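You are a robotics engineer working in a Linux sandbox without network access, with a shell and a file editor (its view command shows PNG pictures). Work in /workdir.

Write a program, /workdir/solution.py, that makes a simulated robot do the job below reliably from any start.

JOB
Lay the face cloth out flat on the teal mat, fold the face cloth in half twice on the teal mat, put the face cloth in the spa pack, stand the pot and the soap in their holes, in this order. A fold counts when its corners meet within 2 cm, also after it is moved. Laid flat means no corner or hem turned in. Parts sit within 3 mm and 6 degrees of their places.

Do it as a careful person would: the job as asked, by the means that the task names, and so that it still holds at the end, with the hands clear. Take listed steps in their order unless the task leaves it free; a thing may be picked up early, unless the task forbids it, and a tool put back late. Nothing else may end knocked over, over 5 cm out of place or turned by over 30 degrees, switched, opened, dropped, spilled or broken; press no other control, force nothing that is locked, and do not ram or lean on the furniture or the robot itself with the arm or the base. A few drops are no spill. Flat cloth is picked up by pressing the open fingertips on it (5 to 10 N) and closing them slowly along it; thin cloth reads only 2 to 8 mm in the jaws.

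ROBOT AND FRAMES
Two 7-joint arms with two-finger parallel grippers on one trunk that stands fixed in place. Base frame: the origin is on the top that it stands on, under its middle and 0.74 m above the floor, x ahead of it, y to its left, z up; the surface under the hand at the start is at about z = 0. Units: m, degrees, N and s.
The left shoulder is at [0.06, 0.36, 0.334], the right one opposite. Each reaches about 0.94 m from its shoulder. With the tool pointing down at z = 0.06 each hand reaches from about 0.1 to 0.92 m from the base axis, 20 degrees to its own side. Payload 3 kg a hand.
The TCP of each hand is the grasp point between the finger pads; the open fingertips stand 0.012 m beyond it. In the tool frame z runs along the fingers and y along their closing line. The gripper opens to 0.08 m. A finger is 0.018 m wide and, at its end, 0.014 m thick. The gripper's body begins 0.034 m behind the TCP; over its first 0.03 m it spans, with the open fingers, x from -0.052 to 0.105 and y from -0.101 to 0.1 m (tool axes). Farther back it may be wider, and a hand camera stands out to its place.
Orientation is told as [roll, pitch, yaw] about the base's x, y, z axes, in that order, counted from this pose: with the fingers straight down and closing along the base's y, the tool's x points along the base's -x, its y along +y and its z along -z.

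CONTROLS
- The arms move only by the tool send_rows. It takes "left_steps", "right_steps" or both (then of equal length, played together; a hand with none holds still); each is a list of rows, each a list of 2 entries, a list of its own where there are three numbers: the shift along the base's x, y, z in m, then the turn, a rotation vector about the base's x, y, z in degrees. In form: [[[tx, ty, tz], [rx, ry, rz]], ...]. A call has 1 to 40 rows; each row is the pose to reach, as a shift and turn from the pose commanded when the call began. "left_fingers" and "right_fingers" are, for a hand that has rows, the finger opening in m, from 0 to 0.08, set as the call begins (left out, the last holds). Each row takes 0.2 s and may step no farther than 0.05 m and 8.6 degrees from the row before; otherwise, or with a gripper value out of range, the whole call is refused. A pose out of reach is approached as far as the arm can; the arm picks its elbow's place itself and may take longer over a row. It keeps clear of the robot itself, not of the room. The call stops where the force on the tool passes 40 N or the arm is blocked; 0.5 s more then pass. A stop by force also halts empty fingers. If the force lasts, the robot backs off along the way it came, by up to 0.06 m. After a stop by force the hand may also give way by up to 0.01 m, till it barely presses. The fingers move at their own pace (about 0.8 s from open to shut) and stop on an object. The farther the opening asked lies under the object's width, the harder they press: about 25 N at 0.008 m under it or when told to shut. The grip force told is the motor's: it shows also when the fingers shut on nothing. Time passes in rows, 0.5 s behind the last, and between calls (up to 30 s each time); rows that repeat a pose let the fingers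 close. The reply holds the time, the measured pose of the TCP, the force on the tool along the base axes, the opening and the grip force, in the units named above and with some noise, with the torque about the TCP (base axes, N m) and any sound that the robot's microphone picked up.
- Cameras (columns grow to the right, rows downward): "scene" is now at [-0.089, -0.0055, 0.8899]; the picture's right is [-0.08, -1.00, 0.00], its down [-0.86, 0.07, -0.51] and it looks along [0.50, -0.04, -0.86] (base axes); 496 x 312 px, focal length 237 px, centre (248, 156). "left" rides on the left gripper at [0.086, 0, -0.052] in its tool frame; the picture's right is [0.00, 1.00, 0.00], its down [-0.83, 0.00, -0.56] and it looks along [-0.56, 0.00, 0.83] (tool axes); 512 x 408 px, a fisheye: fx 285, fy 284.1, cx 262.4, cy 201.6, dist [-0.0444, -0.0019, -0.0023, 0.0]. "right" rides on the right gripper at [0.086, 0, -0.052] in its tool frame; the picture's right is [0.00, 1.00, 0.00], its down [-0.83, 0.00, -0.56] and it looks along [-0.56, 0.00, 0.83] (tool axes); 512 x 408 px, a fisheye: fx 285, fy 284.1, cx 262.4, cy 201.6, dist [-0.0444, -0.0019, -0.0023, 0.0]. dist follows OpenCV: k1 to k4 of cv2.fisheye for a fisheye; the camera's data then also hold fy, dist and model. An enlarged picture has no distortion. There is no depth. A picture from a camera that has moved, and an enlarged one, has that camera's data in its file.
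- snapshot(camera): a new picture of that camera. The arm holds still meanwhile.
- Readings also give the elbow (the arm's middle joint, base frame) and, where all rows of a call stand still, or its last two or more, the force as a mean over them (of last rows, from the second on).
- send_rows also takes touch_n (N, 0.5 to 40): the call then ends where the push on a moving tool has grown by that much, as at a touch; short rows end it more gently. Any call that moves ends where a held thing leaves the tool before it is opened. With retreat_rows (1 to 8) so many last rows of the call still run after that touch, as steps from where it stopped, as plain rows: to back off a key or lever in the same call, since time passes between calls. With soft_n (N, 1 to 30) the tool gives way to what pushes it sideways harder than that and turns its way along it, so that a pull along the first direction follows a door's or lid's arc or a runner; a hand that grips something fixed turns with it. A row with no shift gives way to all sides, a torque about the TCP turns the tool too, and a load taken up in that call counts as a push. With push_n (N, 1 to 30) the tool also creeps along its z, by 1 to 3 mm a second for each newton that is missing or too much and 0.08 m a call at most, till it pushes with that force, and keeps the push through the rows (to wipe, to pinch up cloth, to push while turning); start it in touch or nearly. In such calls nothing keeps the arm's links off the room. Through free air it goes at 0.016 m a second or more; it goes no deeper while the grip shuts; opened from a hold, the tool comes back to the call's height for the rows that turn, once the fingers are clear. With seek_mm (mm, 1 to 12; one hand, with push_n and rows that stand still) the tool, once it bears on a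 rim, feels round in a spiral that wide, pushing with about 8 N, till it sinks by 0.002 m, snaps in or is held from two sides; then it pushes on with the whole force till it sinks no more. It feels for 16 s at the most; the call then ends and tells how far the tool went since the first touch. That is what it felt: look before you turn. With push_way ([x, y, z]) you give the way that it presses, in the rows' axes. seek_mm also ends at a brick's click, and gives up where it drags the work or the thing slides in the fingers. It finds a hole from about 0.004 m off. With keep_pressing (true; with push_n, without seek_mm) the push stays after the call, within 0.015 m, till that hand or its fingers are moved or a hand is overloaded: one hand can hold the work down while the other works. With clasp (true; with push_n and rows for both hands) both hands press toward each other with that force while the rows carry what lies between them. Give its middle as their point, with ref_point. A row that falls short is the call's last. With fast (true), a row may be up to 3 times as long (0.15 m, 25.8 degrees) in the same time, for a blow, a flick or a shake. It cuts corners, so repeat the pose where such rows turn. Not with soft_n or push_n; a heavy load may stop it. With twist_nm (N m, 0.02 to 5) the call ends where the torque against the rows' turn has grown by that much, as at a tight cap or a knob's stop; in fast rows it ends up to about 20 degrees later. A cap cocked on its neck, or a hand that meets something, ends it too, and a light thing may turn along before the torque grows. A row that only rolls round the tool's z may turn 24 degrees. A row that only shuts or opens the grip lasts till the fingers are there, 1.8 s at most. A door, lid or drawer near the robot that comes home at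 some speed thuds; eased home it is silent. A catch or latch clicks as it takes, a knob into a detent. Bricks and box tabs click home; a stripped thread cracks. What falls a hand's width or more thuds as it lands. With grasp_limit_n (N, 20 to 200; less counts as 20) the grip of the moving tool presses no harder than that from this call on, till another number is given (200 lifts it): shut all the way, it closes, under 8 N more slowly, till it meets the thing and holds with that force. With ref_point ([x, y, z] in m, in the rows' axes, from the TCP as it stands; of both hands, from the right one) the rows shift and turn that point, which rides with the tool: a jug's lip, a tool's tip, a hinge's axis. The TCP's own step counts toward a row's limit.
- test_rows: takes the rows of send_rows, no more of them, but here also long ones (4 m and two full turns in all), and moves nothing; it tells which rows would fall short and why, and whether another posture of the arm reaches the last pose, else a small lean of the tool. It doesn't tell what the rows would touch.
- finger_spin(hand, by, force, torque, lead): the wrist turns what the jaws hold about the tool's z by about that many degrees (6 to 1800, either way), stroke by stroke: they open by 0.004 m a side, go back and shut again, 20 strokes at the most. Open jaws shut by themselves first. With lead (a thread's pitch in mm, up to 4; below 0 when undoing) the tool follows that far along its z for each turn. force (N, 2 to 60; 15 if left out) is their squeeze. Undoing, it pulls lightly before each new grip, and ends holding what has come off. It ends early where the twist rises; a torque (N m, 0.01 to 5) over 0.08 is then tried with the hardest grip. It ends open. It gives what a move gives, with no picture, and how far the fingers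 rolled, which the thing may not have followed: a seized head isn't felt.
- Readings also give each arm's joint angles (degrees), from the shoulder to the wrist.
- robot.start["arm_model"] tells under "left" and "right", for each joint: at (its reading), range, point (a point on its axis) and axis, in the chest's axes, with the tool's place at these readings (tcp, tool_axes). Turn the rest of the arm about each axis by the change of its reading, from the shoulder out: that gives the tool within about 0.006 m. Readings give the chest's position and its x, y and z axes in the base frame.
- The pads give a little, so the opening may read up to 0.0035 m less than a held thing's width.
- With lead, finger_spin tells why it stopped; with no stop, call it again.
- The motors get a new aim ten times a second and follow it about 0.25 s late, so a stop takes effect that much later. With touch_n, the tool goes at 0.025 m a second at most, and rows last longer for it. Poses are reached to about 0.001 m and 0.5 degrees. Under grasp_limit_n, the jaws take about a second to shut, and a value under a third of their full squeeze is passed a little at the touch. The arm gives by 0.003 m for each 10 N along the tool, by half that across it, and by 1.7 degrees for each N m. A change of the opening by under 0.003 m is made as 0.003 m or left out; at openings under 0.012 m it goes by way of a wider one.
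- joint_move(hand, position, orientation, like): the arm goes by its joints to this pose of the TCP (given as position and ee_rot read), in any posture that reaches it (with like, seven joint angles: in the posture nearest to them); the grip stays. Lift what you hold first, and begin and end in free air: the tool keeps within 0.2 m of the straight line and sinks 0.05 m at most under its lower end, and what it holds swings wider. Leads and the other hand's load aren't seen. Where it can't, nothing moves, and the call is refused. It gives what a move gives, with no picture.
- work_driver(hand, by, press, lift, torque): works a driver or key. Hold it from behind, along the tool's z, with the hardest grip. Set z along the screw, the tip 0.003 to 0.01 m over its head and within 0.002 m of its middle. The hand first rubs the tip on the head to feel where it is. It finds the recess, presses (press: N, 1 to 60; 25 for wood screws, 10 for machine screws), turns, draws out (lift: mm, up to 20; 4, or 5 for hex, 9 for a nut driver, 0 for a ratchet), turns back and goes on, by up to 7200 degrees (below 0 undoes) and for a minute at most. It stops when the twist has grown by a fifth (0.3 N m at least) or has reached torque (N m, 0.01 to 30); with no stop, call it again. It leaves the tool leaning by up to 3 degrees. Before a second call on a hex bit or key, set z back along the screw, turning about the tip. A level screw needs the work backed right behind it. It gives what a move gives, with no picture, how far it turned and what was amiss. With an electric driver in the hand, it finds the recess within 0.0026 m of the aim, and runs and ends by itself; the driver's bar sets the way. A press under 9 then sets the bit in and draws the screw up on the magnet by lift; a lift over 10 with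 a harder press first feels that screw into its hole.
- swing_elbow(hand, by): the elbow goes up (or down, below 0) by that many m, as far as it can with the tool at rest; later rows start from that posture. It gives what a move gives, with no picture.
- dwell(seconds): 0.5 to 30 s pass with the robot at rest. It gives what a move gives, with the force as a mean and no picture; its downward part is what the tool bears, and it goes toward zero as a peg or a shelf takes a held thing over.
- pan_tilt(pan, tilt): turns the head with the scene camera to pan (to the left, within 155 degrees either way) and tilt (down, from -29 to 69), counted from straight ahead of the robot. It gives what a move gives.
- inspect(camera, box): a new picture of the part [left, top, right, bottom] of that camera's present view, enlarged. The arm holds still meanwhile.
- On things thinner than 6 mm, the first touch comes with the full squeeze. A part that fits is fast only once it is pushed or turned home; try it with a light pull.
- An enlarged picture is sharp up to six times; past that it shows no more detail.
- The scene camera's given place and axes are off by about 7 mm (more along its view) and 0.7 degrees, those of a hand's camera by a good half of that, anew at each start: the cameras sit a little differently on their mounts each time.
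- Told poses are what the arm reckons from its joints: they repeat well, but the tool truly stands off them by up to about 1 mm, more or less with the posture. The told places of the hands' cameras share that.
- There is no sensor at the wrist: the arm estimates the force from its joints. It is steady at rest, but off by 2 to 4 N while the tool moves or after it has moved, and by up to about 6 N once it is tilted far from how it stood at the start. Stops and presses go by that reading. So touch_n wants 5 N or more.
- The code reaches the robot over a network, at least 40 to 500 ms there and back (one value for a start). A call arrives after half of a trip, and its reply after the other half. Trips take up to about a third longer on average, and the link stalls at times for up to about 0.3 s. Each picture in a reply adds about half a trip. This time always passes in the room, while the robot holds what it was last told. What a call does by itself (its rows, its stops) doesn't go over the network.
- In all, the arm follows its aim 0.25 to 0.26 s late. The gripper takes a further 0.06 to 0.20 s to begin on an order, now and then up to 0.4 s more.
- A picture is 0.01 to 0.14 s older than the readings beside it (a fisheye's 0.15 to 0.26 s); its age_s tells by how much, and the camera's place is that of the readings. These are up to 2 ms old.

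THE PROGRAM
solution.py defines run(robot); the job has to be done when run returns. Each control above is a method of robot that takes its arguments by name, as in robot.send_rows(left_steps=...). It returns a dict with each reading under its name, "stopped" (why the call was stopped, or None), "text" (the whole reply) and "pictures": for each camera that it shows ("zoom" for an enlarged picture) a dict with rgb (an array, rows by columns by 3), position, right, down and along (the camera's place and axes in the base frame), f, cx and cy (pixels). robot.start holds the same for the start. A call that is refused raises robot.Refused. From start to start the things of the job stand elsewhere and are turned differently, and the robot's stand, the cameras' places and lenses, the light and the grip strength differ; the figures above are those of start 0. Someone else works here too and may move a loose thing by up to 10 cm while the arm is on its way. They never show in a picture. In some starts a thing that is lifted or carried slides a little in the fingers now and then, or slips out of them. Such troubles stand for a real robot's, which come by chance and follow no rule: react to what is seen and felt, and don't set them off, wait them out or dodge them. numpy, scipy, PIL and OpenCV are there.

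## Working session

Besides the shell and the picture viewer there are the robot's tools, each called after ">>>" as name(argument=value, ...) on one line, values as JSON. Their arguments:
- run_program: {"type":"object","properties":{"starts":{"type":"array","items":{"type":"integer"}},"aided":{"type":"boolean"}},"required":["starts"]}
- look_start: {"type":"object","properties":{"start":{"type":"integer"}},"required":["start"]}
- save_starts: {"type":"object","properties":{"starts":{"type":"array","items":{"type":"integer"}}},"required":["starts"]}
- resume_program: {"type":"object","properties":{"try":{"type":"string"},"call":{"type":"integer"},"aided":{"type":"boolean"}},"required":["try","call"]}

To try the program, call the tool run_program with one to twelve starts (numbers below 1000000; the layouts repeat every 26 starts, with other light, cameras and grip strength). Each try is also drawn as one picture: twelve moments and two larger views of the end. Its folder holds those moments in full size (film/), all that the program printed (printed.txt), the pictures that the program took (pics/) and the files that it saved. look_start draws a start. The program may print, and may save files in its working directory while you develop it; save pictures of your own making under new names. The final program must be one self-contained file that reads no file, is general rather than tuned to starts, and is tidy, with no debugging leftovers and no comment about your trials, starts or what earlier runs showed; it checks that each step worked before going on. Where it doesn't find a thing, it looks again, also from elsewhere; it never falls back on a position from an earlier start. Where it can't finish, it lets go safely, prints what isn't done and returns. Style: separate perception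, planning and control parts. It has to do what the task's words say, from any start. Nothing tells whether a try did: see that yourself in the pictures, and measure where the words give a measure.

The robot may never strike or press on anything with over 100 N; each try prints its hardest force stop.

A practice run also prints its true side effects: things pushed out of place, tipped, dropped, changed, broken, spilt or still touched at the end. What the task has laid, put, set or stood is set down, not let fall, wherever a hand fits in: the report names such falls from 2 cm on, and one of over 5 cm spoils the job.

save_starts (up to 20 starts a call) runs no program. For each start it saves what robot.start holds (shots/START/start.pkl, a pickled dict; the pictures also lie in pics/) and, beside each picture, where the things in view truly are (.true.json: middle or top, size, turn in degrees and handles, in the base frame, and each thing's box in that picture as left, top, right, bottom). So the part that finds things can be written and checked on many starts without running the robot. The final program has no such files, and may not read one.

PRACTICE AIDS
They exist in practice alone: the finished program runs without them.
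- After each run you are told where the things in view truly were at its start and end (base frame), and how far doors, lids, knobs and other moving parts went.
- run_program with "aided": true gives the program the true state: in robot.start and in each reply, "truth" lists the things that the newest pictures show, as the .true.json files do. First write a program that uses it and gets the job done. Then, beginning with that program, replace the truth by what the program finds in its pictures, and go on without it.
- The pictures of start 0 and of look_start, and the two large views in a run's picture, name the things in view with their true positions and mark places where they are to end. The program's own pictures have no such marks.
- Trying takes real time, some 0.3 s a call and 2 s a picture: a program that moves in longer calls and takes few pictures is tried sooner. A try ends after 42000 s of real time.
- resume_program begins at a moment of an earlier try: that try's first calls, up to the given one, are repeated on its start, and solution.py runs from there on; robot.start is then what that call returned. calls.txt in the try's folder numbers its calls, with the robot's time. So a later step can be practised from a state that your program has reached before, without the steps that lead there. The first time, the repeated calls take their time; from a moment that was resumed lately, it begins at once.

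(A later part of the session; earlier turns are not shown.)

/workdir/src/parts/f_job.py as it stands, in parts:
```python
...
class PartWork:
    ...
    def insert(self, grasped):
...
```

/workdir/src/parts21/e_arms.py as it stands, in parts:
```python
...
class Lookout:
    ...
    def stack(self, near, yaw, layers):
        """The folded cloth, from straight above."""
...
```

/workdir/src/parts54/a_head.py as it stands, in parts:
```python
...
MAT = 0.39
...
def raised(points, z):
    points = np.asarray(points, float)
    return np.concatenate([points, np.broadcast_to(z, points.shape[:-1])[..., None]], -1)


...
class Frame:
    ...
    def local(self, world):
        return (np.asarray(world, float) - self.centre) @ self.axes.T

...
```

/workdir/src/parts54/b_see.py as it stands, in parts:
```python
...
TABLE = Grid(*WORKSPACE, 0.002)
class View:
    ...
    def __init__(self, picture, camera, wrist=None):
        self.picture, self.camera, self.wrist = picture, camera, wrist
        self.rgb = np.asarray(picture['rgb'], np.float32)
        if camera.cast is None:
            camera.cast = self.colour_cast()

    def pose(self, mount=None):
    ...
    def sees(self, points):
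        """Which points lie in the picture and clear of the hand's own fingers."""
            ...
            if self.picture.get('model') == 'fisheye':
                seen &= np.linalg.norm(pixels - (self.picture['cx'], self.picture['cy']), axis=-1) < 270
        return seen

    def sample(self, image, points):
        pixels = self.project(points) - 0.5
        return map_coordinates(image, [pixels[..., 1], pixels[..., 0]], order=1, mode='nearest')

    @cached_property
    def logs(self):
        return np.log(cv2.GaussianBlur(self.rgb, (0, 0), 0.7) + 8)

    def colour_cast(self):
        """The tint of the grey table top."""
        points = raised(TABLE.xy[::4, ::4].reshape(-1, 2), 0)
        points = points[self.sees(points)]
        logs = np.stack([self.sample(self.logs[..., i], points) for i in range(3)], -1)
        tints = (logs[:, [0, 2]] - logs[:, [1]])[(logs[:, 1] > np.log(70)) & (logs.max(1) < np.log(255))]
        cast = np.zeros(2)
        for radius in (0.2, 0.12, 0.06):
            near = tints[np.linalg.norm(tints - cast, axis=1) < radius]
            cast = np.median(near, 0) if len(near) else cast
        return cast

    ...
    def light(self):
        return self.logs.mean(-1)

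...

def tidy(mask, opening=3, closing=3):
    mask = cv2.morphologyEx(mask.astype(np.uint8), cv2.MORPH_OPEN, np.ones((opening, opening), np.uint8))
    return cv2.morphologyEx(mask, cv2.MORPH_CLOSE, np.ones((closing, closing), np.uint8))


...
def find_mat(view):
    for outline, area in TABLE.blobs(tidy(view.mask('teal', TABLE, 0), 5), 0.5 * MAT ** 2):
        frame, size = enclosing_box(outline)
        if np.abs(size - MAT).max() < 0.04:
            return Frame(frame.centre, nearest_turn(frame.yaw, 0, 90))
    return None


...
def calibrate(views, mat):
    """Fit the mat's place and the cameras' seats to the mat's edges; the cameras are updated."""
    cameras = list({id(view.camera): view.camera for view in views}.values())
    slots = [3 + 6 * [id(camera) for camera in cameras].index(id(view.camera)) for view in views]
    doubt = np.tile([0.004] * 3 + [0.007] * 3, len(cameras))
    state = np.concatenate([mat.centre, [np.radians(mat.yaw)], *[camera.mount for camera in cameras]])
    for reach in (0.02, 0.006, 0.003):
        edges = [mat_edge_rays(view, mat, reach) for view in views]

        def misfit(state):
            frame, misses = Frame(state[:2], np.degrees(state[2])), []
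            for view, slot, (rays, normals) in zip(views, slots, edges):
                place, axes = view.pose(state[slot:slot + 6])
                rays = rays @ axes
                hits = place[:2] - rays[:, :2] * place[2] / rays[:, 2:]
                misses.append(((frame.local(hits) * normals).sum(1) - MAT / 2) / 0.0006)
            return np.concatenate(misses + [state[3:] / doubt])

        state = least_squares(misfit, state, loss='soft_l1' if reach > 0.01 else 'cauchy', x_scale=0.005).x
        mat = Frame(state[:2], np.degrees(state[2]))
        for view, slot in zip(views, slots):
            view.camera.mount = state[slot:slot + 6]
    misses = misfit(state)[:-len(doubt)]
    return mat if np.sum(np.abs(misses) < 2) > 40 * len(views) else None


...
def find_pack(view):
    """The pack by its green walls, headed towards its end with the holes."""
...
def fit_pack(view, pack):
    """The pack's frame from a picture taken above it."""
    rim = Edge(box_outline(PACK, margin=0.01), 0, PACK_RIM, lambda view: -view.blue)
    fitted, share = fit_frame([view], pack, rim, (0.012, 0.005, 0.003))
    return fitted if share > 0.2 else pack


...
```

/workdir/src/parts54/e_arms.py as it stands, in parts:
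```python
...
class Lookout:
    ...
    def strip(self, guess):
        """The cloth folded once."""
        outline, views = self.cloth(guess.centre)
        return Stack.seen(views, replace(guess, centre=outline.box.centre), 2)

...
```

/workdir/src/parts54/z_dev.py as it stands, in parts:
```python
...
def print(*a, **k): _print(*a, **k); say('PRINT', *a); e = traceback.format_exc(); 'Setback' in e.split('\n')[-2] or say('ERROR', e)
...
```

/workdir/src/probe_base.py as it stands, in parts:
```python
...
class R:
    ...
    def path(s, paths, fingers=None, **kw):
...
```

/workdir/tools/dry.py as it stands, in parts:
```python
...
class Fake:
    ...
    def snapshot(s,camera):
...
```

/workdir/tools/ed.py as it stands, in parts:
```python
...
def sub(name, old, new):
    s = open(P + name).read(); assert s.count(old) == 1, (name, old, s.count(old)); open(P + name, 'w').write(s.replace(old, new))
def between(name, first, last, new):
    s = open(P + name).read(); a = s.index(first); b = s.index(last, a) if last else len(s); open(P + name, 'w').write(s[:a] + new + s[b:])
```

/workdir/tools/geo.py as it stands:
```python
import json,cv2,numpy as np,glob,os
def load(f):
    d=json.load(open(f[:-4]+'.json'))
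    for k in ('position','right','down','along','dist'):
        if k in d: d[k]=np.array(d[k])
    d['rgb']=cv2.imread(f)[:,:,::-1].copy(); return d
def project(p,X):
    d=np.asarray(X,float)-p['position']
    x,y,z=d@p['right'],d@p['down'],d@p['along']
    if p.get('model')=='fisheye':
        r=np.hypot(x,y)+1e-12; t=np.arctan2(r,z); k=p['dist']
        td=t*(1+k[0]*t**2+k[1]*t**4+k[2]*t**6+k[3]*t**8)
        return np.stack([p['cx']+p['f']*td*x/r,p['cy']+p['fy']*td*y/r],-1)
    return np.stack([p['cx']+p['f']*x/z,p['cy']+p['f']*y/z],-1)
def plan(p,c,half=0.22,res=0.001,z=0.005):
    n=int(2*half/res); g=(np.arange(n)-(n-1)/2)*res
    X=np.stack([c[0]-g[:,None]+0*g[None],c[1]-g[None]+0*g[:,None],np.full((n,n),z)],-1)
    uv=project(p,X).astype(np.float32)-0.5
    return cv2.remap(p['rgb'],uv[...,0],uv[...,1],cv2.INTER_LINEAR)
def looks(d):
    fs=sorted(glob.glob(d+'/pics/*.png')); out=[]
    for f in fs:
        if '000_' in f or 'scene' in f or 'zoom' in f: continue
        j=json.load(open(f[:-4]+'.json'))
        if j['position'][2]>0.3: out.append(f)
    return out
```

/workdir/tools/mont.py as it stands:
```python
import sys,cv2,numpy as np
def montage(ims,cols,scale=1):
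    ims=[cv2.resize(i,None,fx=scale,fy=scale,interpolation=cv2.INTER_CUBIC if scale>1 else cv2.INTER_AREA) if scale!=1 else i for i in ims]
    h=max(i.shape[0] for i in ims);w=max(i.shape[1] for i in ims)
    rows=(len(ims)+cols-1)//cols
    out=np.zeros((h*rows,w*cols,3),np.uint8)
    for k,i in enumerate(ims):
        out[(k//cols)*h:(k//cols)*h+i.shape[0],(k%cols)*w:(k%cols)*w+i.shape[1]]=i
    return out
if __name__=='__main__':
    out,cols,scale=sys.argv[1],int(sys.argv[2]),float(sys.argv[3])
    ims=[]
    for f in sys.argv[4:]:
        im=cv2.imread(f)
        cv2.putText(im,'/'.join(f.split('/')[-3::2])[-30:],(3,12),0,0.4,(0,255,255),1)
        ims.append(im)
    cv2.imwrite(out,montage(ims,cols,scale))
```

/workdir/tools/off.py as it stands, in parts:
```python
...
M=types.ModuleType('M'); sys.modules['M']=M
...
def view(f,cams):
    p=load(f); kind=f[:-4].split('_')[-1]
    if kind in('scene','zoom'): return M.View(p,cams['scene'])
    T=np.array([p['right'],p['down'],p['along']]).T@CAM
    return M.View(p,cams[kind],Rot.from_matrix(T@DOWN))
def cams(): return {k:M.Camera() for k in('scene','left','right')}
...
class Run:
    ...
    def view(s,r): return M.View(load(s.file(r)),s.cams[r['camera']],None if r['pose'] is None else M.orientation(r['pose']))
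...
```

```bash
cd /workdir; cat > tools/casts.py <<'EOF'
import sys; sys.path.insert(0,'tools')
from off import *
def tints(v,points):
    points=points[v.sees(points)]
    logs=np.stack([v.sample(v.logs[...,i],points) for i in range(3)],-1)
    return (logs[:,[0,2]]-logs[:,[1]])[(logs[:,1]>np.log(70))&(logs.max(1)<np.log(255))]
def mode(t,start,radii=(0.2,0.12,0.06)):
    c=start
    for r in radii:
        near=t[np.linalg.norm(t-c,axis=1)<r]
        c=np.median(near,0) if len(near) else c
    return c
seen=set()
G=M.TABLE.xy[::4,::4].reshape(-1,2)
for d in sorted(glob.glob('runs/0[2-9]*_start*'),reverse=True):
    s=int(d.split('start')[-1])
    if s in seen: continue
    fs=sorted(glob.glob(d+'/pics/*.png'),key=lambda f:int(os.path.basename(f).split('_')[0]))
    fs=[f for f in fs if not os.path.basename(f).startswith('000')]
    if len(fs)<7 or not fs[0].endswith('scene.png') or not all(f.endswith(('left.png','right.png')) for f in fs[1:7]): continue
    seen.add(s)
    C=cams(); sc=view(fs[0],C); mat=M.find_mat(sc)
    if mat is None: print(s,'no mat'); continue
    t=tints(sc,M.raised(G,0)); m=mode(t,np.median(t,0))
    out='%5d scene %s d %.3f'%(s,np.round(C['scene'].cast,2),np.linalg.norm(m-C['scene'].cast))
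    off=G[(np.abs(mat.local(G)).max(1)>M.MAT/2+0.02)]
    for h in('left','right'):
        vs=[view(f,C) for f in fs[1:7] if f.endswith(h+'.png')]
        t1=tints(vs[0],M.raised(off,0)); a=mode(t1,np.median(t1,0))
        t=np.vstack([tints(v,M.raised(off,0)) for v in vs]); b=mode(t,np.median(t,0))
        out+=' | %s %s first %.3f (%d) all %.3f (%d) share %.2f'%(h,np.round(C[h].cast,2),np.linalg.norm(a-C[h].cast),len(t1),np.linalg.norm(b-C[h].cast),len(t),np.mean(np.linalg.norm(t-b,axis=1)<0.06))
    print(out)
EOF
python3 tools/casts.py > /tmp/casts.txt; wc -l /tmp/casts.txt; cat /tmp/casts.txt | cut -c1-190
```

```text
48 /tmp/casts.txt
 1023 scene [ 0.05 -0.06] d 0.000 | left [ 0.05 -0.06] first 0.000 (3424) all 0.001 (9651) share 0.86 | right [ 0.05 -0.06] first 0.001 (2931) all 0.002 (8598) share 0.72
 1020 scene [ 0.06 -0.1 ] d 0.000 | left [ 0.06 -0.11] first 0.001 (3348) all 0.001 (9500) share 0.87 | right [ 0.01 -0.09] first 0.001 (2878) all 0.001 (8461) share 0.65
 1018 scene [ 0.04 -0.08] d 0.000 | left [ 0.01 -0.03] first 0.000 (3373) all 0.000 (9247) share 0.82 | right [ 0.01 -0.08] first 0.001 (2829) all 0.001 (8314) share 0.68
 1016 scene [ 0.01 -0.05] d 0.000 | left [ 0.   -0.04] first 0.000 (3254) all 0.001 (9657) share 0.82 | right [-0.03 -0.03] first 0.001 (2441) all 0.003 (8097) share 0.74
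 1014 scene [-0.01 -0.05] d 0.000 | left [-0.   -0.05] first 0.000 (3157) all 0.001 (9420) share 0.84 | right [-0.02 -0.06] first 0.001 (2472) all 0.002 (7684) share 0.71
 1013 scene [-0.05  0.02] d 0.000 | left [-0.02 -0.01] first 0.000 (2863) all 0.001 (9084) share 0.80 | right [-0.03 -0.01] first 0.000 (2516) all 0.002 (8044) share 0.65
 1011 scene [-0.06  0.  ] d 0.000 | left [-0.03 -0.03] first 0.000 (2069) all 0.004 (7782) share 0.80 | right [-0.07  0.02] first 0.001 (2847) all 0.002 (7880) share 0.61
 1009 scene [ 0.07 -0.1 ] d 0.000 | left [ 0.08 -0.12] first 0.000 (3228) all 0.001 (9294) share 0.77 | right [ 0.06 -0.1 ] first 0.001 (2963) all 0.004 (8375) share 0.64
 1007 scene [ 0.1  -0.11] d 0.000 | left [ 0.07 -0.1 ] first 0.000 (2298) all 0.002 (7954) share 0.80 | right [ 0.1  -0.11] first 0.001 (2853) all 0.002 (8410) share 0.64
 1005 scene [ 0.05 -0.08] d 0.000 | left [ 0.06 -0.07] first 0.001 (2894) all 0.000 (8605) share 0.81 | right [ 0.02 -0.07] first 0.001 (2727) all 0.003 (8422) share 0.72
 1003 scene [ 0.09 -0.09] d 0.000 | left [-0.13 -0.12] first 0.281 (2235) all 0.283 (7955) share 0.76 | right [ 0.05 -0.13] first 0.001 (2912) all 0.003 (9081) share 0.67
 1001 scene [ 0.   -0.04] d 0.000 | left [-0.02 -0.04] first 0.000 (1973) all 0.001 (7145) share 0.74 | right [ 0.04 -0.1 ] first 0.000 (2870) all 0.000 (8529) share 0.63
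   23 scene [-0.02  0.  ] d 0.000 | left [-0.06  0.04] first 0.000 (3523) all 0.000 (9553) share 0.88 | right [-0.   -0.03] first 0.001 (3068) all 0.001 (8851) share 0.77
   24 scene [ 0.08 -0.11] d 0.000 | left [ 0.07 -0.11] first 0.000 (2986) all 0.002 (8851) share 0.83 | right [ 0.02 -0.07] first 0.001 (2933) all 0.002 (8348) share 0.65
   22 scene [ 0.04 -0.1 ] d 0.000 | left [ 0.06 -0.12] first 0.000 (2281) all 0.001 (8170) share 0.78 | right [ 0.04 -0.09] first 0.001 (2844) all 0.002 (8393) share 0.62
   21 scene [ 0.   -0.03] d 0.000 | left [-0.01 -0.  ] first 0.000 (3338) all 0.002 (9804) share 0.80 | right [ 0.01 -0.03] first 0.001 (2871) all 0.003 (9023) share 0.69
   20 scene [ 0.09 -0.08] d 0.000 | left [ 0.1  -0.09] first 0.000 (2901) all 0.003 (9040) share 0.82 | right [ 0.04 -0.06] first 0.001 (2780) all 0.004 (8321) share 0.65
   19 scene [ 0.02 -0.09] d 0.000 | left [ 0.04 -0.1 ] first 0.000 (3301) all 0.001 (9529) share 0.86 | right [ 0.03 -0.11] first 0.001 (2849) all 0.001 (8679) share 0.62
   18 scene [-0.04 -0.02] d 0.000 | left [-0.01 -0.04] first 0.000 (3505) all 0.000 (9723) share 0.80 | right [ 0.03 -0.09] first 0.001 (2887) all 0.004 (8271) share 0.60
   17 scene [-0.   -0.04] d 0.000 | left [ 0.01 -0.05] first 0.000 (3436) all 0.001 (9656) share 0.83 | right [-0.03 -0.05] first 0.000 (2698) all 0.002 (7816) share 0.61
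   16 scene [ 0.09 -0.08] d 0.000 | left [ 0.08 -0.1 ] first 0.001 (3140) all 0.002 (8101) share 0.78 | right [ 0.05 -0.06] first 0.001 (2904) all 0.003 (8666) share 0.61
   15 scene [ 0.11 -0.14] d 0.000 | left [ 0.07 -0.11] first 0.000 (3301) all 0.002 (9568) share 0.81 | right [ 0.07 -0.11] first 0.001 (2823) all 0.004 (8603) share 0.66
   14 scene [ 0.09 -0.11] d 0.000 | left [ 0.06 -0.1 ] first 0.000 (2987) all 0.002 (9223) share 0.80 | right [ 0.07 -0.11] first 0.001 (3045) all 0.003 (9004) share 0.68
   13 scene [ 0.02 -0.05] d 0.000 | left [ 0.04 -0.09] first 0.000 (3430) all 0.001 (9620) share 0.84 | right [ 0.02 -0.07] first 0.001 (2899) all 0.003 (8515) share 0.70
  241 scene [ 0.06 -0.09] d 0.000 | left [ 0.03 -0.06] first 0.001 (3392) all 0.001 (9273) share 0.80 | right [-0.04 -0.03] first 0.000 (2953) all 0.004 (8993) share 0.70
  240 scene [ 0.05 -0.1 ] d 0.000 | left [ 0.01 -0.08] first 0.000 (3015) all 0.001 (8942) share 0.84 | right [ 0.03 -0.11] first 0.001 (2856) all 0.002 (8426) share 0.66
  238 scene [ 0.03 -0.04] d 0.000 | left [ 0.03 -0.05] first 0.001 (3323) all 0.001 (9438) share 0.86 | right [ 0.01 -0.03] first 0.001 (2639) all 0.002 (8038) share 0.66
  237 scene [ 0.01 -0.09] d 0.000 | left [ 0.01 -0.12] first 0.001 (3394) all 0.001 (9651) share 0.82 | right [ 0.03 -0.09] first 0.001 (2740) all 0.003 (8513) share 0.65
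  236 scene [-0.   -0.05] d 0.000 | left [-0.02 -0.05] first 0.000 (3406) all 0.001 (9601) share 0.82 | right [ 0.01 -0.05] first 0.001 (2724) all 0.003 (8557) share 0.73
  235 scene [-0.02 -0.01] d 0.000 | left [-0.03 -0.02] first 0.000 (3418) all 0.001 (9307) share 0.83 | right [-0.01 -0.01] first 0.000 (2923) all 0.001 (8129) share 0.61
  234 scene [-0.01 -0.02] d 0.000 | left [-0.02 -0.06] first 0.000 (3410) all 0.001 (9370) share 0.84 | right [-0.01 -0.03] first 0.000 (2491) all 0.002 (7830) share 0.72
  270 scene [ 0.06 -0.1 ] d 0.000 | left [ 0.06 -0.06] first 0.000 (3422) all 0.002 (9683) share 0.83 | right [-0.03 -0.05] first 0.001 (2800) all 0.002 (8613) share 0.67
  264 scene [ 0.05 -0.07] d 0.000 | left [-0.11  0.01] first 0.000 (3020) all 0.001 (9332) share 0.81 | right [ 0.03 -0.04] first 0.000 (2924) all 0.001 (8196) share 0.58
  245 scene [ 0.04 -0.07] d 0.000 | left [ 0.02 -0.07] first 0.000 (2917) all 0.001 (9030) share 0.76 | right [-0.02 -0.05] first 0.001 (2843) all 0.003 (8848) share 0.63
  243 scene [ 0.02 -0.04] d 0.000 | left [ 0.03 -0.09] first 0.000 (2676) all 0.002 (8577) share 0.81 | right [-0.02 -0.03] first 0.001 (3017) all 0.002 (8849) share 0.67
  242 scene [ 0.   -0.06] d 0.000 | left [ 0.09 -0.11] first 0.000 (2218) all 0.002 (8241) share 0.79 | right [ 0.03 -0.07] first 0.001 (3114) all 0.004 (8604) share 0.60
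  239 scene [ 0.02 -0.06] d 0.000 | left [ 0.02 -0.08] first 0.000 (3071) all 0.002 (7904) share 0.75 | right [ 0.02 -0.07] first 0.001 (3061) all 0.003 (8893) share 0.61
  348 scene [ 0.   -0.06] d 0.000 | left [ 0.03 -0.06] first 0.000 (2955) all 0.002 (9054) share 0.83 | right [ 0.01 -0.06] first 0.001 (2999) all 0.002 (8688) share 0.66
  345 scene [ 0.05 -0.07] d 0.000 | left [ 0.08 -0.07] first 0.000 (2117) all 0.002 (8349) share 0.77 | right [ 0.07 -0.07] first 0.001 (2983) all 0.004 (8893) share 0.66
  341 scene [ 0.02 -0.06] d 0.000 | left [-0.02 -0.04] first 0.001 (3264) all 0.001 (9525) share 0.82 | right [-0.   -0.05] first 0.000 (2854) all 0.001 (8836) share 0.69
  338 scene [-0.  -0.1] d 0.000 | left [ 0.01 -0.1 ] first 0.000 (2950) all 0.001 (8745) share 0.82 | right [ 0.  -0.1] first 0.000 (2528) all 0.002 (7646) share 0.66
  318 scene [ 0.02 -0.07] d 0.000 | left [ 0.05 -0.08] first 0.000 (3518) all 0.001 (9352) share 0.85 | right [ 0.03 -0.08] first 0.000 (2948) all 0.001 (8530) share 0.70
  316 scene [-0.   -0.04] d 0.000 | left [-0.02 -0.02] first 0.000 (3002) all 0.002 (7884) share 0.78 | right [ 0.02 -0.06] first 0.001 (2849) all 0.002 (8624) share 0.63
  313 scene [ 0.04 -0.07] d 0.000 | left [-0.05 -0.03] first 0.000 (3532) all 0.001 (9916) share 0.86 | right [-0.03 -0.03] first 0.000 (2730) all 0.001 (8230) share 0.62
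  298 scene [-0.02 -0.03] d 0.000 | left [-0.03 -0.04] first 0.000 (2901) all 0.002 (8785) share 0.80 | right [ 0.01 -0.06] first 0.001 (2477) all 0.002 (7274) share 0.80
  287 scene [ 0.02 -0.09] d 0.000 | left [ 0.02 -0.1 ] first 0.000 (2998) all 0.001 (8042) share 0.83 | right [ 0.06 -0.13] first 0.000 (3048) all 0.001 (8808) share 0.68
  244 scene [ 0.07 -0.08] d 0.000 | left [ 0.03 -0.06] first 0.000 (3493) all 0.002 (9602) share 0.85 | right [ 0.02 -0.02] first 0.000 (2863) all 0.002 (8396) share 0.66
  218 scene [-0.01 -0.  ] d 0.000 | left [-0.02 -0.01] first 0.001 (3465) all 0.001 (9660) share 0.82 | right [-0.   -0.03] first 0.103 (2039) all 0.002 (5521) share 0.44
```

```bash
cd /workdir; cat tools/ed.py; PYTHONPATH=tools python3 - <<'EOF'
from ed import *
sub('b_see.py', """            camera.cast = self.colour_cast()
""", """            camera.cast = colour_cast([self])
""")
between('b_see.py', '    def colour_cast(self):', '    @cached_property\n    def light(self):', '''    def tints(self, points):
        """How red and how blue the well lit ones of these points are, against their green."""
        points = points[self.sees(points)]
        logs = np.stack([self.sample(self.logs[..., i], points) for i in range(3)], -1)
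        return (logs[:, [0, 2]] - logs[:, [1]])[(logs[:, 1] > np.log(70)) & (logs.max(1) < np.log(255))]

''')
sub('b_see.py', '''def tidy(mask, opening=3, closing=3):''', '''def colour_cast(views, mat=None):
    """The tint of the grey table top: the commonest tint in the views, leaving out the mat if its place is known."""
    points = TABLE.xy[::4, ::4].reshape(-1, 2)
    if mat:
        points = points[np.abs(mat.local(points)).max(1) > MAT / 2 + 0.02]
    tints = np.vstack([view.tints(raised(points, 0)) for view in views])
    cast = np.zeros(2)
    for radius in (np.inf, 0.2, 0.12, 0.06):
        near = tints[np.linalg.norm(tints - cast, axis=1) < radius]
        cast = np.median(near, 0) if len(near) else cast
    return cast


def tidy(mask, opening=3, closing=3):''')
sub('b_see.py', '''    """Fit the mat's place and the cameras' seats to the mat's edges; the cameras are updated."""
    cameras = list({id(view.camera): view.camera for view in views}.values())
''', '''    """Fit the mat's place and the cameras' seats to the mat's edges; the cameras' seats and casts are updated."""
    cameras = list({id(view.camera): view.camera for view in views}.values())
    for camera in cameras:
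        camera.cast = colour_cast([view for view in views if view.camera is camera], mat)
''')
EOF
cat > tools/packs.py <<'EOF'
import sys; sys.path.insert(0,'tools')
from off import *
d=sys.argv[1]
fs=sorted(glob.glob(d+'/pics/*.png'),key=lambda f:int(os.path.basename(f).split('_')[0]))
fs=[f for f in fs if not os.path.basename(f).startswith('000')]
C=cams(); mat=M.find_mat(view(fs[0],C)); mat=M.calibrate([view(f,C) for f in fs[1:7]],mat)
print(mat,{k:np.round(c.cast,2) for k,c in C.items()})
T={int(l.split()[0].rstrip(':.')):l for l in open(d+'/calls.txt') if l.split() and l.split()[0].rstrip(':.').isdigit()}
for f in fs[:int(sys.argv[2]) if len(sys.argv)>2 else None]:
    if f.endswith(('left.png','scene.png')):
        v=view(f,C); p=M.find_pack(v); n=int(os.path.basename(f).split('_')[0])
        if p: p=M.fit_pack(v,p); print(os.path.basename(f),np.round(p.centre,3),round(p.yaw,1),'cam',np.round(v.place,2),T.get(n,'')[:40].strip())
EOF
python3 tools/packs.py runs/055_start1003; python3 tools/packs.py runs/055_start1014 | head -70
```

```text
P = '/workdir/src/parts/'
def sub(name, old, new):
    s = open(P + name).read(); assert s.count(old) == 1, (name, old, s.count(old)); open(P + name, 'w').write(s.replace(old, new))
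def between(name, first, last, new):
    s = open(P + name).read(); a = s.index(first); b = s.index(last, a) if last else len(s); open(P + name, 'w').write(s[:a] + new + s[b:])
Frame(centre=array([ 0.50023932, -0.01057277]), yaw=np.float64(0.15625966844045727), z=0.0) {'scene': array([ 0.09, -0.09], dtype=float32), 'left': array([ 0.15, -0.18], dtype=float32), 'right': array([ 0.05, -0.13], dtype=float32)}
001_scene.png [0.547 0.334] 91.3 cam [-0.09 -0.    0.89] 1 0.2 s snapshot
004_left.png [0.563 0.34 ] 92.3 cam [0.48 0.14 0.37] 4 4.1 s snapshot
014_left.png [0.565 0.338] 92.0 cam [0.57 0.15 0.35] 14 15.9 s snapshot
016_scene.png [0.547 0.335] 91.1 cam [-0.09 -0.    0.89] 16 26.7 s send_rows
022_left.png [0.565 0.341] 92.1 cam [0.54 0.34 0.34] 22 36.7 s send_rows
026_scene.png [0.546 0.335] 91.0 cam [-0.09 -0.    0.89] 26 41.5 s dwell
029_left.png [0.565 0.341] 92.2 cam [0.54 0.34 0.34] 29 46.0 s dwell
033_left.png [0.564 0.34 ] 92.2 cam [0.42 0.3  0.42] 33 52.1 s snapshot
037_left.png [0.566 0.345] 92.2 cam [0.52 0.5  0.42] 37 60.6 s snapshot
041_left.png [0.565 0.342] 92.1 cam [0.5  0.01 0.42] 
Frame(centre=array([ 0.50053314, -0.1096427 ]), yaw=np.float64(-0.15323797121495022), z=0.0) {'scene': array([-0.01, -0.05], dtype=float32), 'left': array([-0.  , -0.05], dtype=float32), 'right': array([-0.02, -0.06], dtype=float32)}
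001_scene.png [0.574 0.227] 84.8 cam [-0.09 -0.01  0.89] 1 0.1 s snapshot
004_left.png [0.581 0.244] 85.6 cam [0.48 0.02 0.37] 4 3.9 s snapshot
014_left.png [0.579 0.242] 84.8 cam [0.58 0.03 0.35] 14 15.0 s snapshot
016_scene.png [0.574 0.227] 84.8 cam [-0.09 -0.01  0.89] 16 25.4 s send_rows
021_left.png [0.579 0.244] 85.4 cam [0.57 0.23 0.34] 21 33.2 s send_rows
022_scene.png [0.574 0.227] 84.7 cam [-0.09 -0.01  0.89] 22 34.3 s dwell
119_left.png [0.578 0.245] 85.3 cam [ 0.51 -0.02  0.28] 119 212.5 s inspect
148_left.png [0.58  0.244] 85.3 cam [0.58 0.24 0.34] 148 272.5 s inspect
166_left.png [0.58  0.245] 85.2 cam [0.58 0.24 0.34] 166 291.6 s test_rows
170_left.png [0.58  0.244] 85.3 cam [0.59 0.21 0.28] 170 305.8 s send_rows
173_left.png [0.579 0.244] 85.2 cam [0.62 0.29 0.23] 173 312.1 s send_rows
177_left.png [0.582 0.247] 85.2 cam [0.67 0.37 0.23] 177 320.7 s dwell
181_left.png [0.58  0.249] 85.3 cam [0.59 0.37 0.24] 181 325.1 s send_rows
185_left.png [0.581 0.244] 85.2 cam [0.71 0.29 0.23] 185 336.4 s send_rows
192_scene.png [0.574 0.227] 84.7 cam [-0.09 -0.01  0.89] 192 348.2 s snapshot
196_left.png [0.579 0.245] 85.3 cam [0.64 0.19 0.39] 196 351.4 s send_rows
953_left.png [0.609 0.356] 89.3 cam [0.58 0.25 0.34] 953 1794.3 s send_rows
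957_left.png [0.609 0.357] 88.7 cam [0.61 0.35 0.34] 957 1802.0 s send_rows
972_left.png [0.609 0.357] 88.9 cam [0.61 0.36 0.34] 972 1833.1 s send_rows
975_left.png [0.609 0.357] 88.9 cam [0.62 0.32 0.27] 975 1839.4 s send_rows
978_left.png [0.609 0.357] 88.8 cam [0.67 0.39 0.23] 978 1845.3 s dwell
982_left.png [0.61  0.356] 88.8 cam [0.73 0.46 0.23] 982 1848.6 s send_rows
986_left.png [0.609 0.357] 88.8 cam [0.64 0.47 0.23] 986 1859.5 s send_rows
990_left.png [0.61  0.359] 88.8 cam [0.76 0.38 0.24] 990 1868.9 s send_rows
996_scene.png [0.604 0.342] 88.7 cam [-0.09 -0.01  0.89] 996 1877.0 s send_rows
1000_left.png [0.61  0.357] 88.9 cam [0.67 0.3  0.39] 1000 1887.0 s send_rows
1220_left.png [0.609 0.357] 88.8 cam [0.61 0.36 0.34] 1220 2265.3 s dwell
1235_left.png [0.609 0.357] 89.0 cam [0.61 0.36 0.34] 1235 2280.2 s dwell
1238_left.png [0.609 0.357] 88.9 cam [0.62 0.32 0.27] 1238 2286.1 s dwell
1257_left.png [0.609 0.357] 88.9 cam [0.61 0.36 0.34] 1257 2309.2 s dwell
1258_scene.png [0.604 0.342] 88.4 cam [-0.09 -0.01  0.89] 1258 2309.3 s snapshot
1274_left.png [0.608 0.356] 89.0 cam [0.66 0.46 0.19] 1274 2334.8 s send_rows
1286_left.png [0.609 0.357] 89.0 cam [0.61 0.36 0.34] 1286 2350.5 s dwell
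1319_left.png [0.608 0.357] 89.0 cam [0.66 0.46 0.19] 1319 2397.7 s send_rows
1333_left.png [0.609 0.361] 89.0 cam [0.66 0.55 0.13] 
1340_left.png [0.609 0.357] 88.9 cam [0.66 0.46 0.19] 
1346_left.png [0.609 0.357] 88.9 cam [0.61 0.36 0.34] 
1356_left.png [0.609 0.357] 89.1 cam [0.57 0.46 0.19] 
1377_left.png [0.609 0.357] 89.1 cam [0.58 0.46 0.19] 
```

```bash
cd /workdir; sed -n 186,250p runs/055_start1014/calls.txt | cut -c1-220; ls runs/055_start1014/pics/*.png | awk -F/ '{print $NF}' | sort -n | sed -n 40,75p | tr '\n' ' '; ls runs/055_start1014 runs/055_start1014/film; cat tools/mont.py
```

```text
186 339.1 s send_rows
187 340.0 s send_rows
188 343.4 s send_rows
189 344.7 s send_rows
190 346.8 s send_rows
191 347.9 s dwell
192 348.2 s snapshot
193 348.5 s snapshot
194 349.1 s test_rows
195 349.3 s test_rows
196 351.4 s send_rows
197 354.4 s send_rows
198 355.6 s send_rows
199 357.7 s send_rows
200 361.4 s send_rows
201 363.5 s send_rows
202 364.4 s send_rows
203 367.9 s send_rows
204 369.2 s send_rows
205 371.2 s send_rows
206 372.4 s dwell
207 372.6 s snapshot
208 372.8 s snapshot
209 373.4 s test_rows
210 373.6 s test_rows
211 375.8 s send_rows
212 378.8 s send_rows
213 380.1 s send_rows
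214 385.8 s send_rows
215 390.4 s send_rows
216 392.2 s send_rows
217 393.0 s send_rows
218 396.7 s send_rows
219 398.9 s send_rows
220 401.7 s send_rows
221 402.9 s dwell
222 403.2 s snapshot
223 403.4 s snapshot
224 404.2 s test_rows
225 404.4 s test_rows
226 407.2 s send_rows
227 410.1 s send_rows
228 411.4 s send_rows
229 413.0 s send_rows
230 416.8 s send_rows
231 418.4 s send_rows
232 419.2 s send_rows
233 423.4 s send_rows
234 424.8 s send_rows
235 427.0 s send_rows
236 428.2 s dwell
237 428.4 s snapshot
238 428.6 s snapshot
239 429.3 s test_rows
240 432.8 s send_rows
241 435.9 s send_rows
242 437.2 s send_rows
243 438.6 s send_rows
244 444.4 s send_rows
245 445.2 s send_rows
246 446.3 s send_rows
247 447.6 s send_rows
248 448.4 s send_rows
249 449.4 s send_rows
250 450.3 s send_rows
177_left.png 178_zoom.png 181_left.png 182_zoom.png 185_left.png 186_zoom.png 190_left.png 191_right.png 192_scene.png 196_left.png 211_left.png 212_right.png 226_left.png 227_right.png 242_left.png 243_right.png 259_left.png 260_right.png 275_left.png 276_right.png 299_left.png 300_right.png 313_left.png 314_right.png 331_left.png 332_right.png 347_left.png 348_right.png 359_left.png 360_right.png 371_left.png 376_right.png 377_zoom.png 380_right.png 381_zoom.png 384_right.png runs/055_start1014:
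calls.txt
film
film.png
pics
printed.txt
solution.py

runs/055_start1014/film:
00_0s.png
01_71s.png
02_123s.png
03_251s.png
04_468s.png
05_648s.png
06_891s.png
07_1106s.png
08_1517s.png
09_2042s.png
10_2223s.png
11_2422s.png
import sys,cv2,numpy as np
def montage(ims,cols,scale=1):
    ims=[cv2.resize(i,None,fx=scale,fy=scale,interpolation=cv2.INTER_CUBIC if scale>1 else cv2.INTER_AREA) if scale!=1 else i for i in ims]
    h=max(i.shape[0] for i in ims);w=max(i.shape[1] for i in ims)
    rows=(len(ims)+cols-1)//cols
    out=np.zeros((h*rows,w*cols,3),np.uint8)
    for k,i in enumerate(ims):
        out[(k//cols)*h:(k//cols)*h+i.shape[0],(k%cols)*w:(k%cols)*w+i.shape[1]]=i
    return out
if __name__=='__main__':
    out,cols,scale=sys.argv[1],int(sys.argv[2]),float(sys.argv[3])
    ims=[]
    for f in sys.argv[4:]:
        im=cv2.imread(f)
        cv2.putText(im,'/'.join(f.split('/')[-3::2])[-30:],(3,12),0,0.4,(0,255,255),1)
        ims.append(im)
    cv2.imwrite(out,montage(ims,cols,scale))
```

```bash
cd /workdir/runs/055_start1014; python3 /workdir/tools/mont.py /tmp/m.png 3 1 pics/190_left.png pics/192_scene.png pics/196_left.png pics/211_left.png pics/226_left.png pics/242_left.png pics/259_left.png pics/275_left.png film/04_468s.png
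```

```text
(no output)
```

View /tmp/m.png

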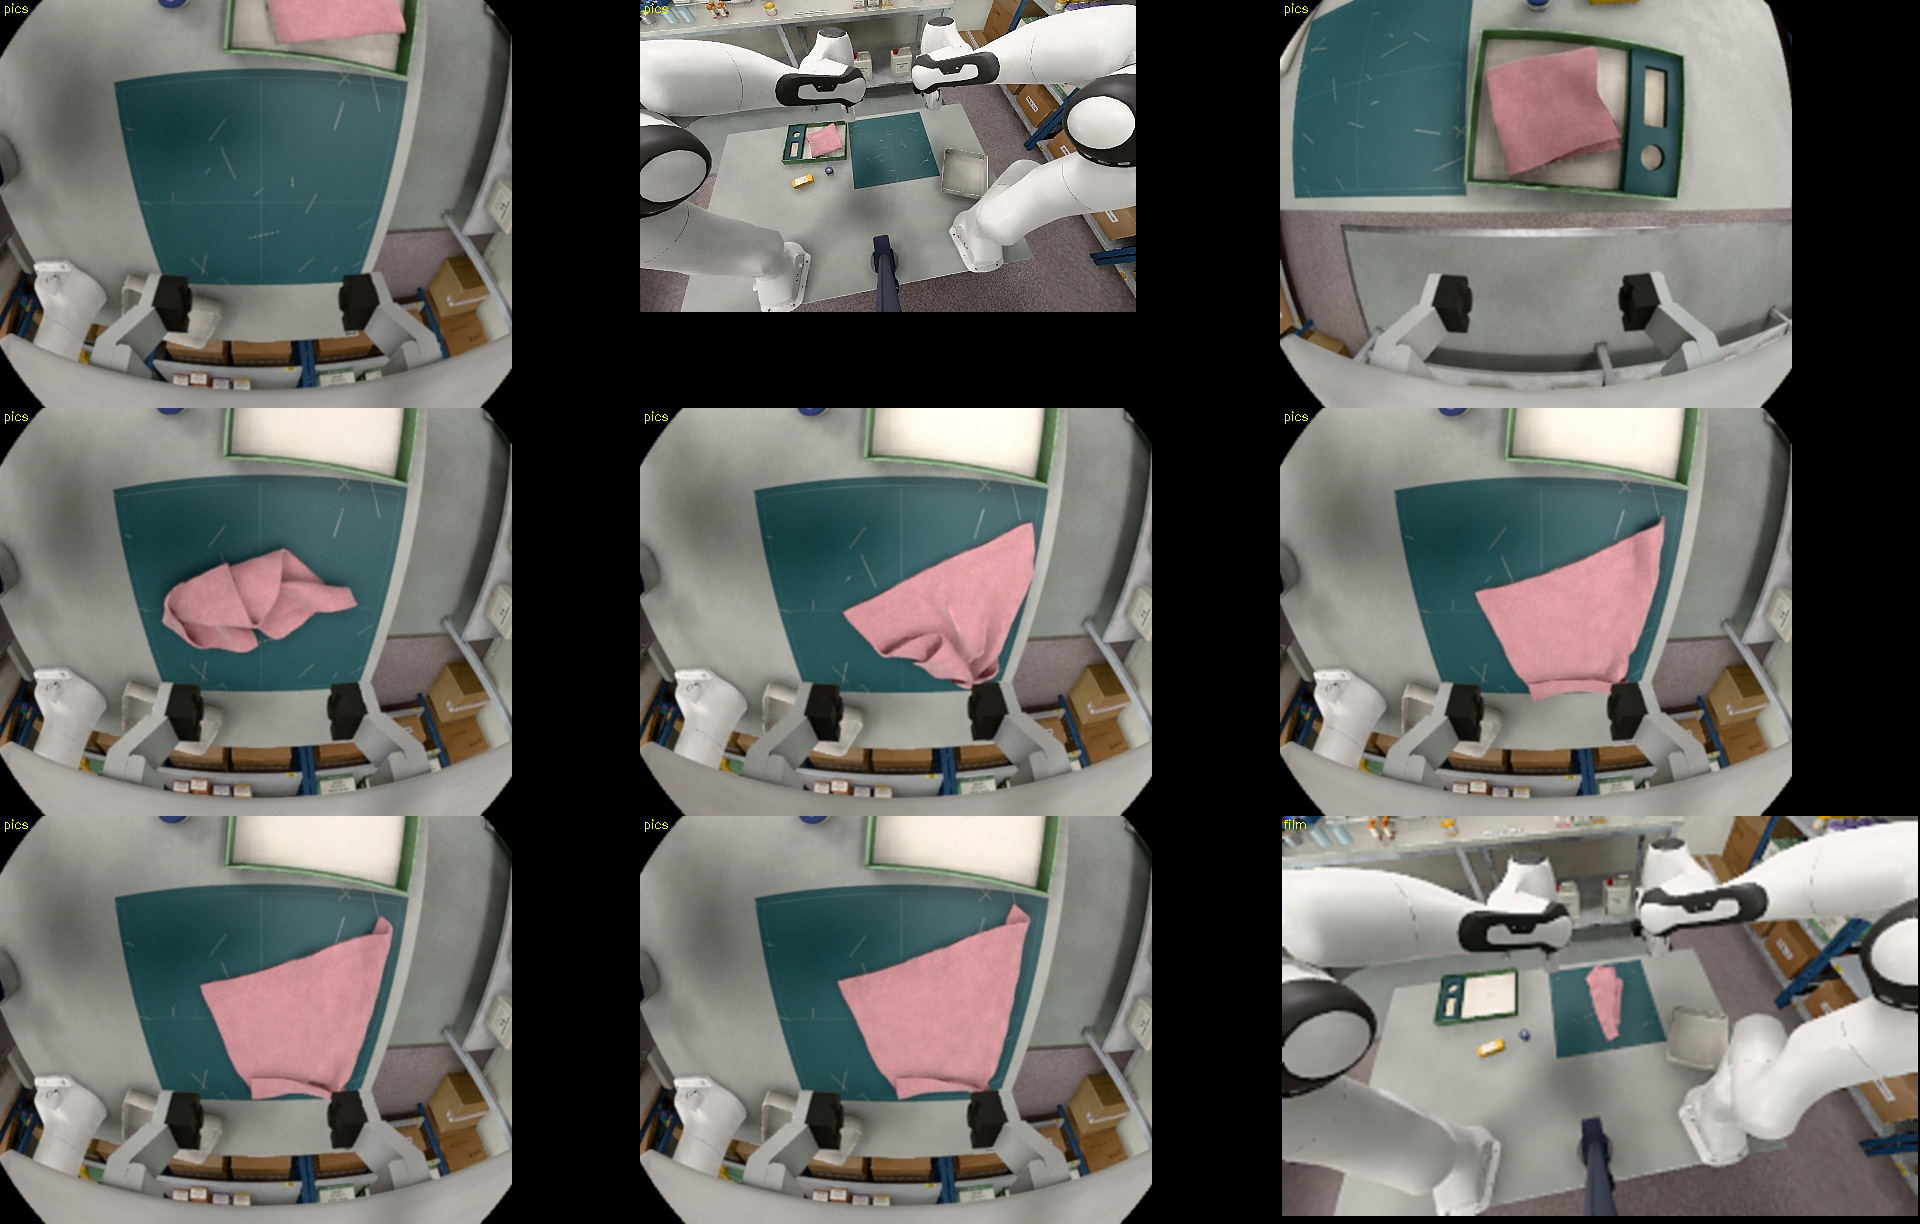

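```bash
cd /workdir/runs/055_start1014; python3 /workdir/tools/mont.py /tmp/m.png 2 1 pics/275_left.png pics/276_right.png pics/299_left.png pics/300_right.png pics/313_left.png pics/314_right.png; grep -n snapshot calls.txt | sed -n 38,60p | tr '\n' ';'; sed -n 250,300p calls.txt | tr '\n' ';'
```

```text
165:165 291.1 s snapshot;178:178 320.9 s snapshot;179:179 321.1 s snapshot;192:192 348.2 s snapshot;193:193 348.5 s snapshot;207:207 372.6 s snapshot;208:208 372.8 s snapshot;222:222 403.2 s snapshot;223:223 403.4 s snapshot;237:237 428.4 s snapshot;238:238 428.6 s snapshot;259:259 469.8 s snapshot;260:260 470.0 s snapshot;272:272 496.5 s snapshot;273:273 496.8 s snapshot;289:289 527.8 s snapshot;290:290 528.1 s snapshot;304:304 555.2 s snapshot;305:305 555.5 s snapshot;316:316 577.8 s snapshot;317:317 578.0 s snapshot;327:327 604.9 s snapshot;331:331 615.3 s snapshot;250 450.3 s send_rows;251 451.2 s send_rows;252 454.1 s joint_move;253 455.0 s send_rows;254 459.7 s send_rows;255 462.8 s send_rows;256 464.0 s send_rows;257 468.4 s send_rows;258 469.6 s dwell;259 469.8 s snapshot;260 470.0 s snapshot;261 473.1 s send_rows;262 473.2 s test_rows;263 475.7 s send_rows;264 478.5 s send_rows;265 479.7 s send_rows;266 481.2 s send_rows;267 486.0 s send_rows;268 489.3 s send_rows;269 491.5 s send_rows;270 495.1 s send_rows;271 496.3 s dwell;272 496.5 s snapshot;273 496.8 s snapshot;274 497.5 s test_rows;275 497.7 s test_rows;276 500.5 s send_rows;277 503.5 s send_rows;278 504.8 s send_rows;279 510.4 s send_rows;280 511.3 s send_rows;281 512.3 s send_rows;282 516.6 s send_rows;283 518.8 s send_rows;284 519.7 s send_rows;285 523.1 s send_rows;286 524.4 s send_rows;287 526.5 s send_rows;288 527.7 s dwell;289 527.8 s snapshot;290 528.1 s snapshot;291 528.8 s test_rows;292 530.6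 s send_rows;293 533.7 s send_rows;294 535.0 s send_rows;295 540.7 s send_rows;296 541.5 s send_rows;297 542.6 s send_rows;298 545.9 s send_rows;299 546.7 s send_rows;300 550.2 s send_rows;
```

View /tmp/m.png

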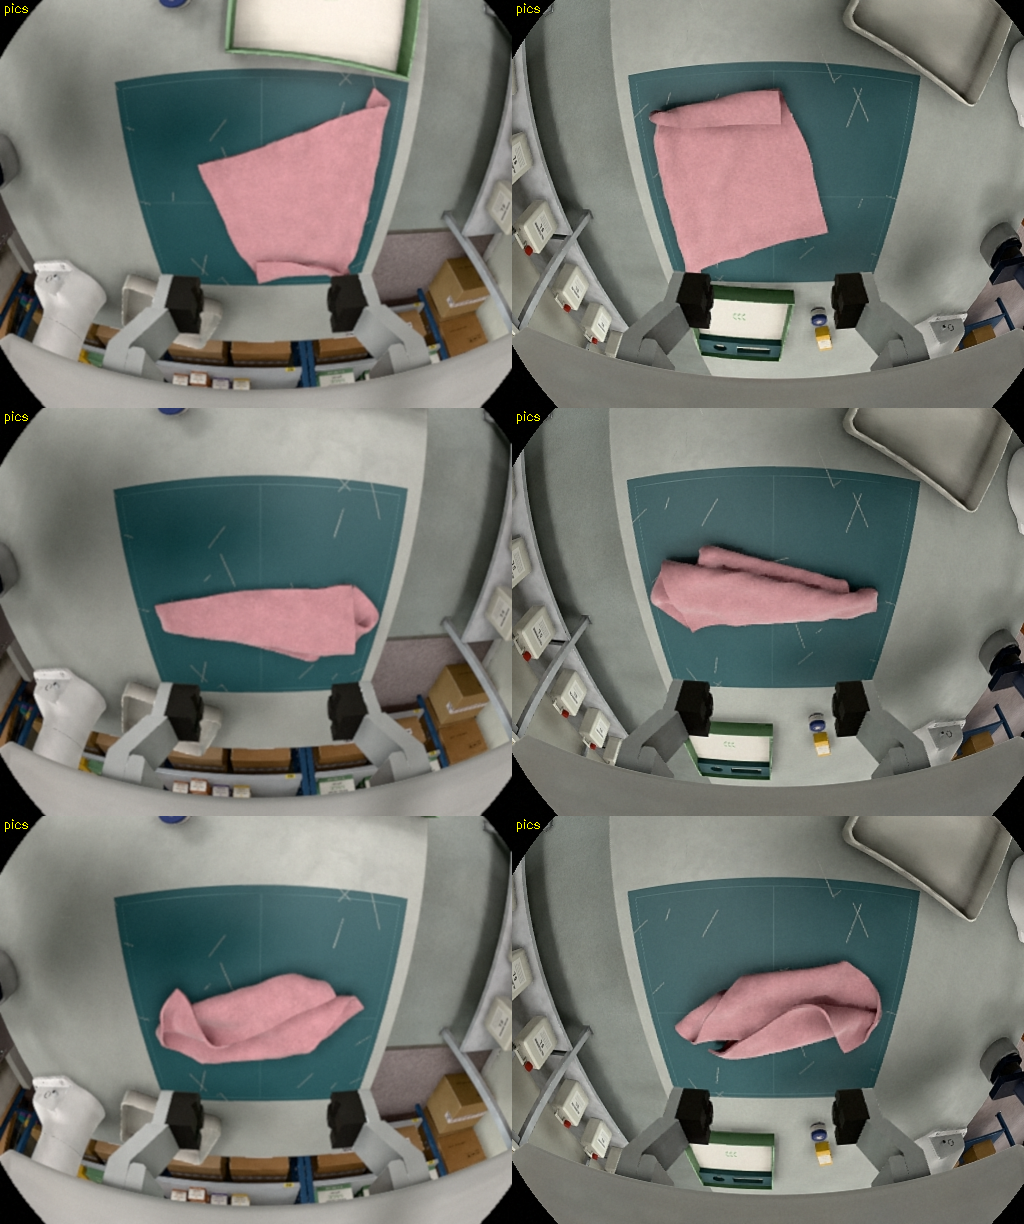

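```bash
cd /workdir; cp solution.py src/final_b_keep.py; cat > solution.py <<'EOF'
def run(robot):
    s = robot.start
    print(s.get('text'))
    print({k: s[k] for k in s if k.endswith(('position', 'ee_rot', 'width', 'force', 'elbow', 'angles')) or k in ('stopped', 't')})
    r = robot.snapshot(camera='scene')
    for t in r.get('truth', []):
        print(t)
    robot.snapshot(camera='left')
    robot.snapshot(camera='right')
EOF
```

```text
(no output)
```

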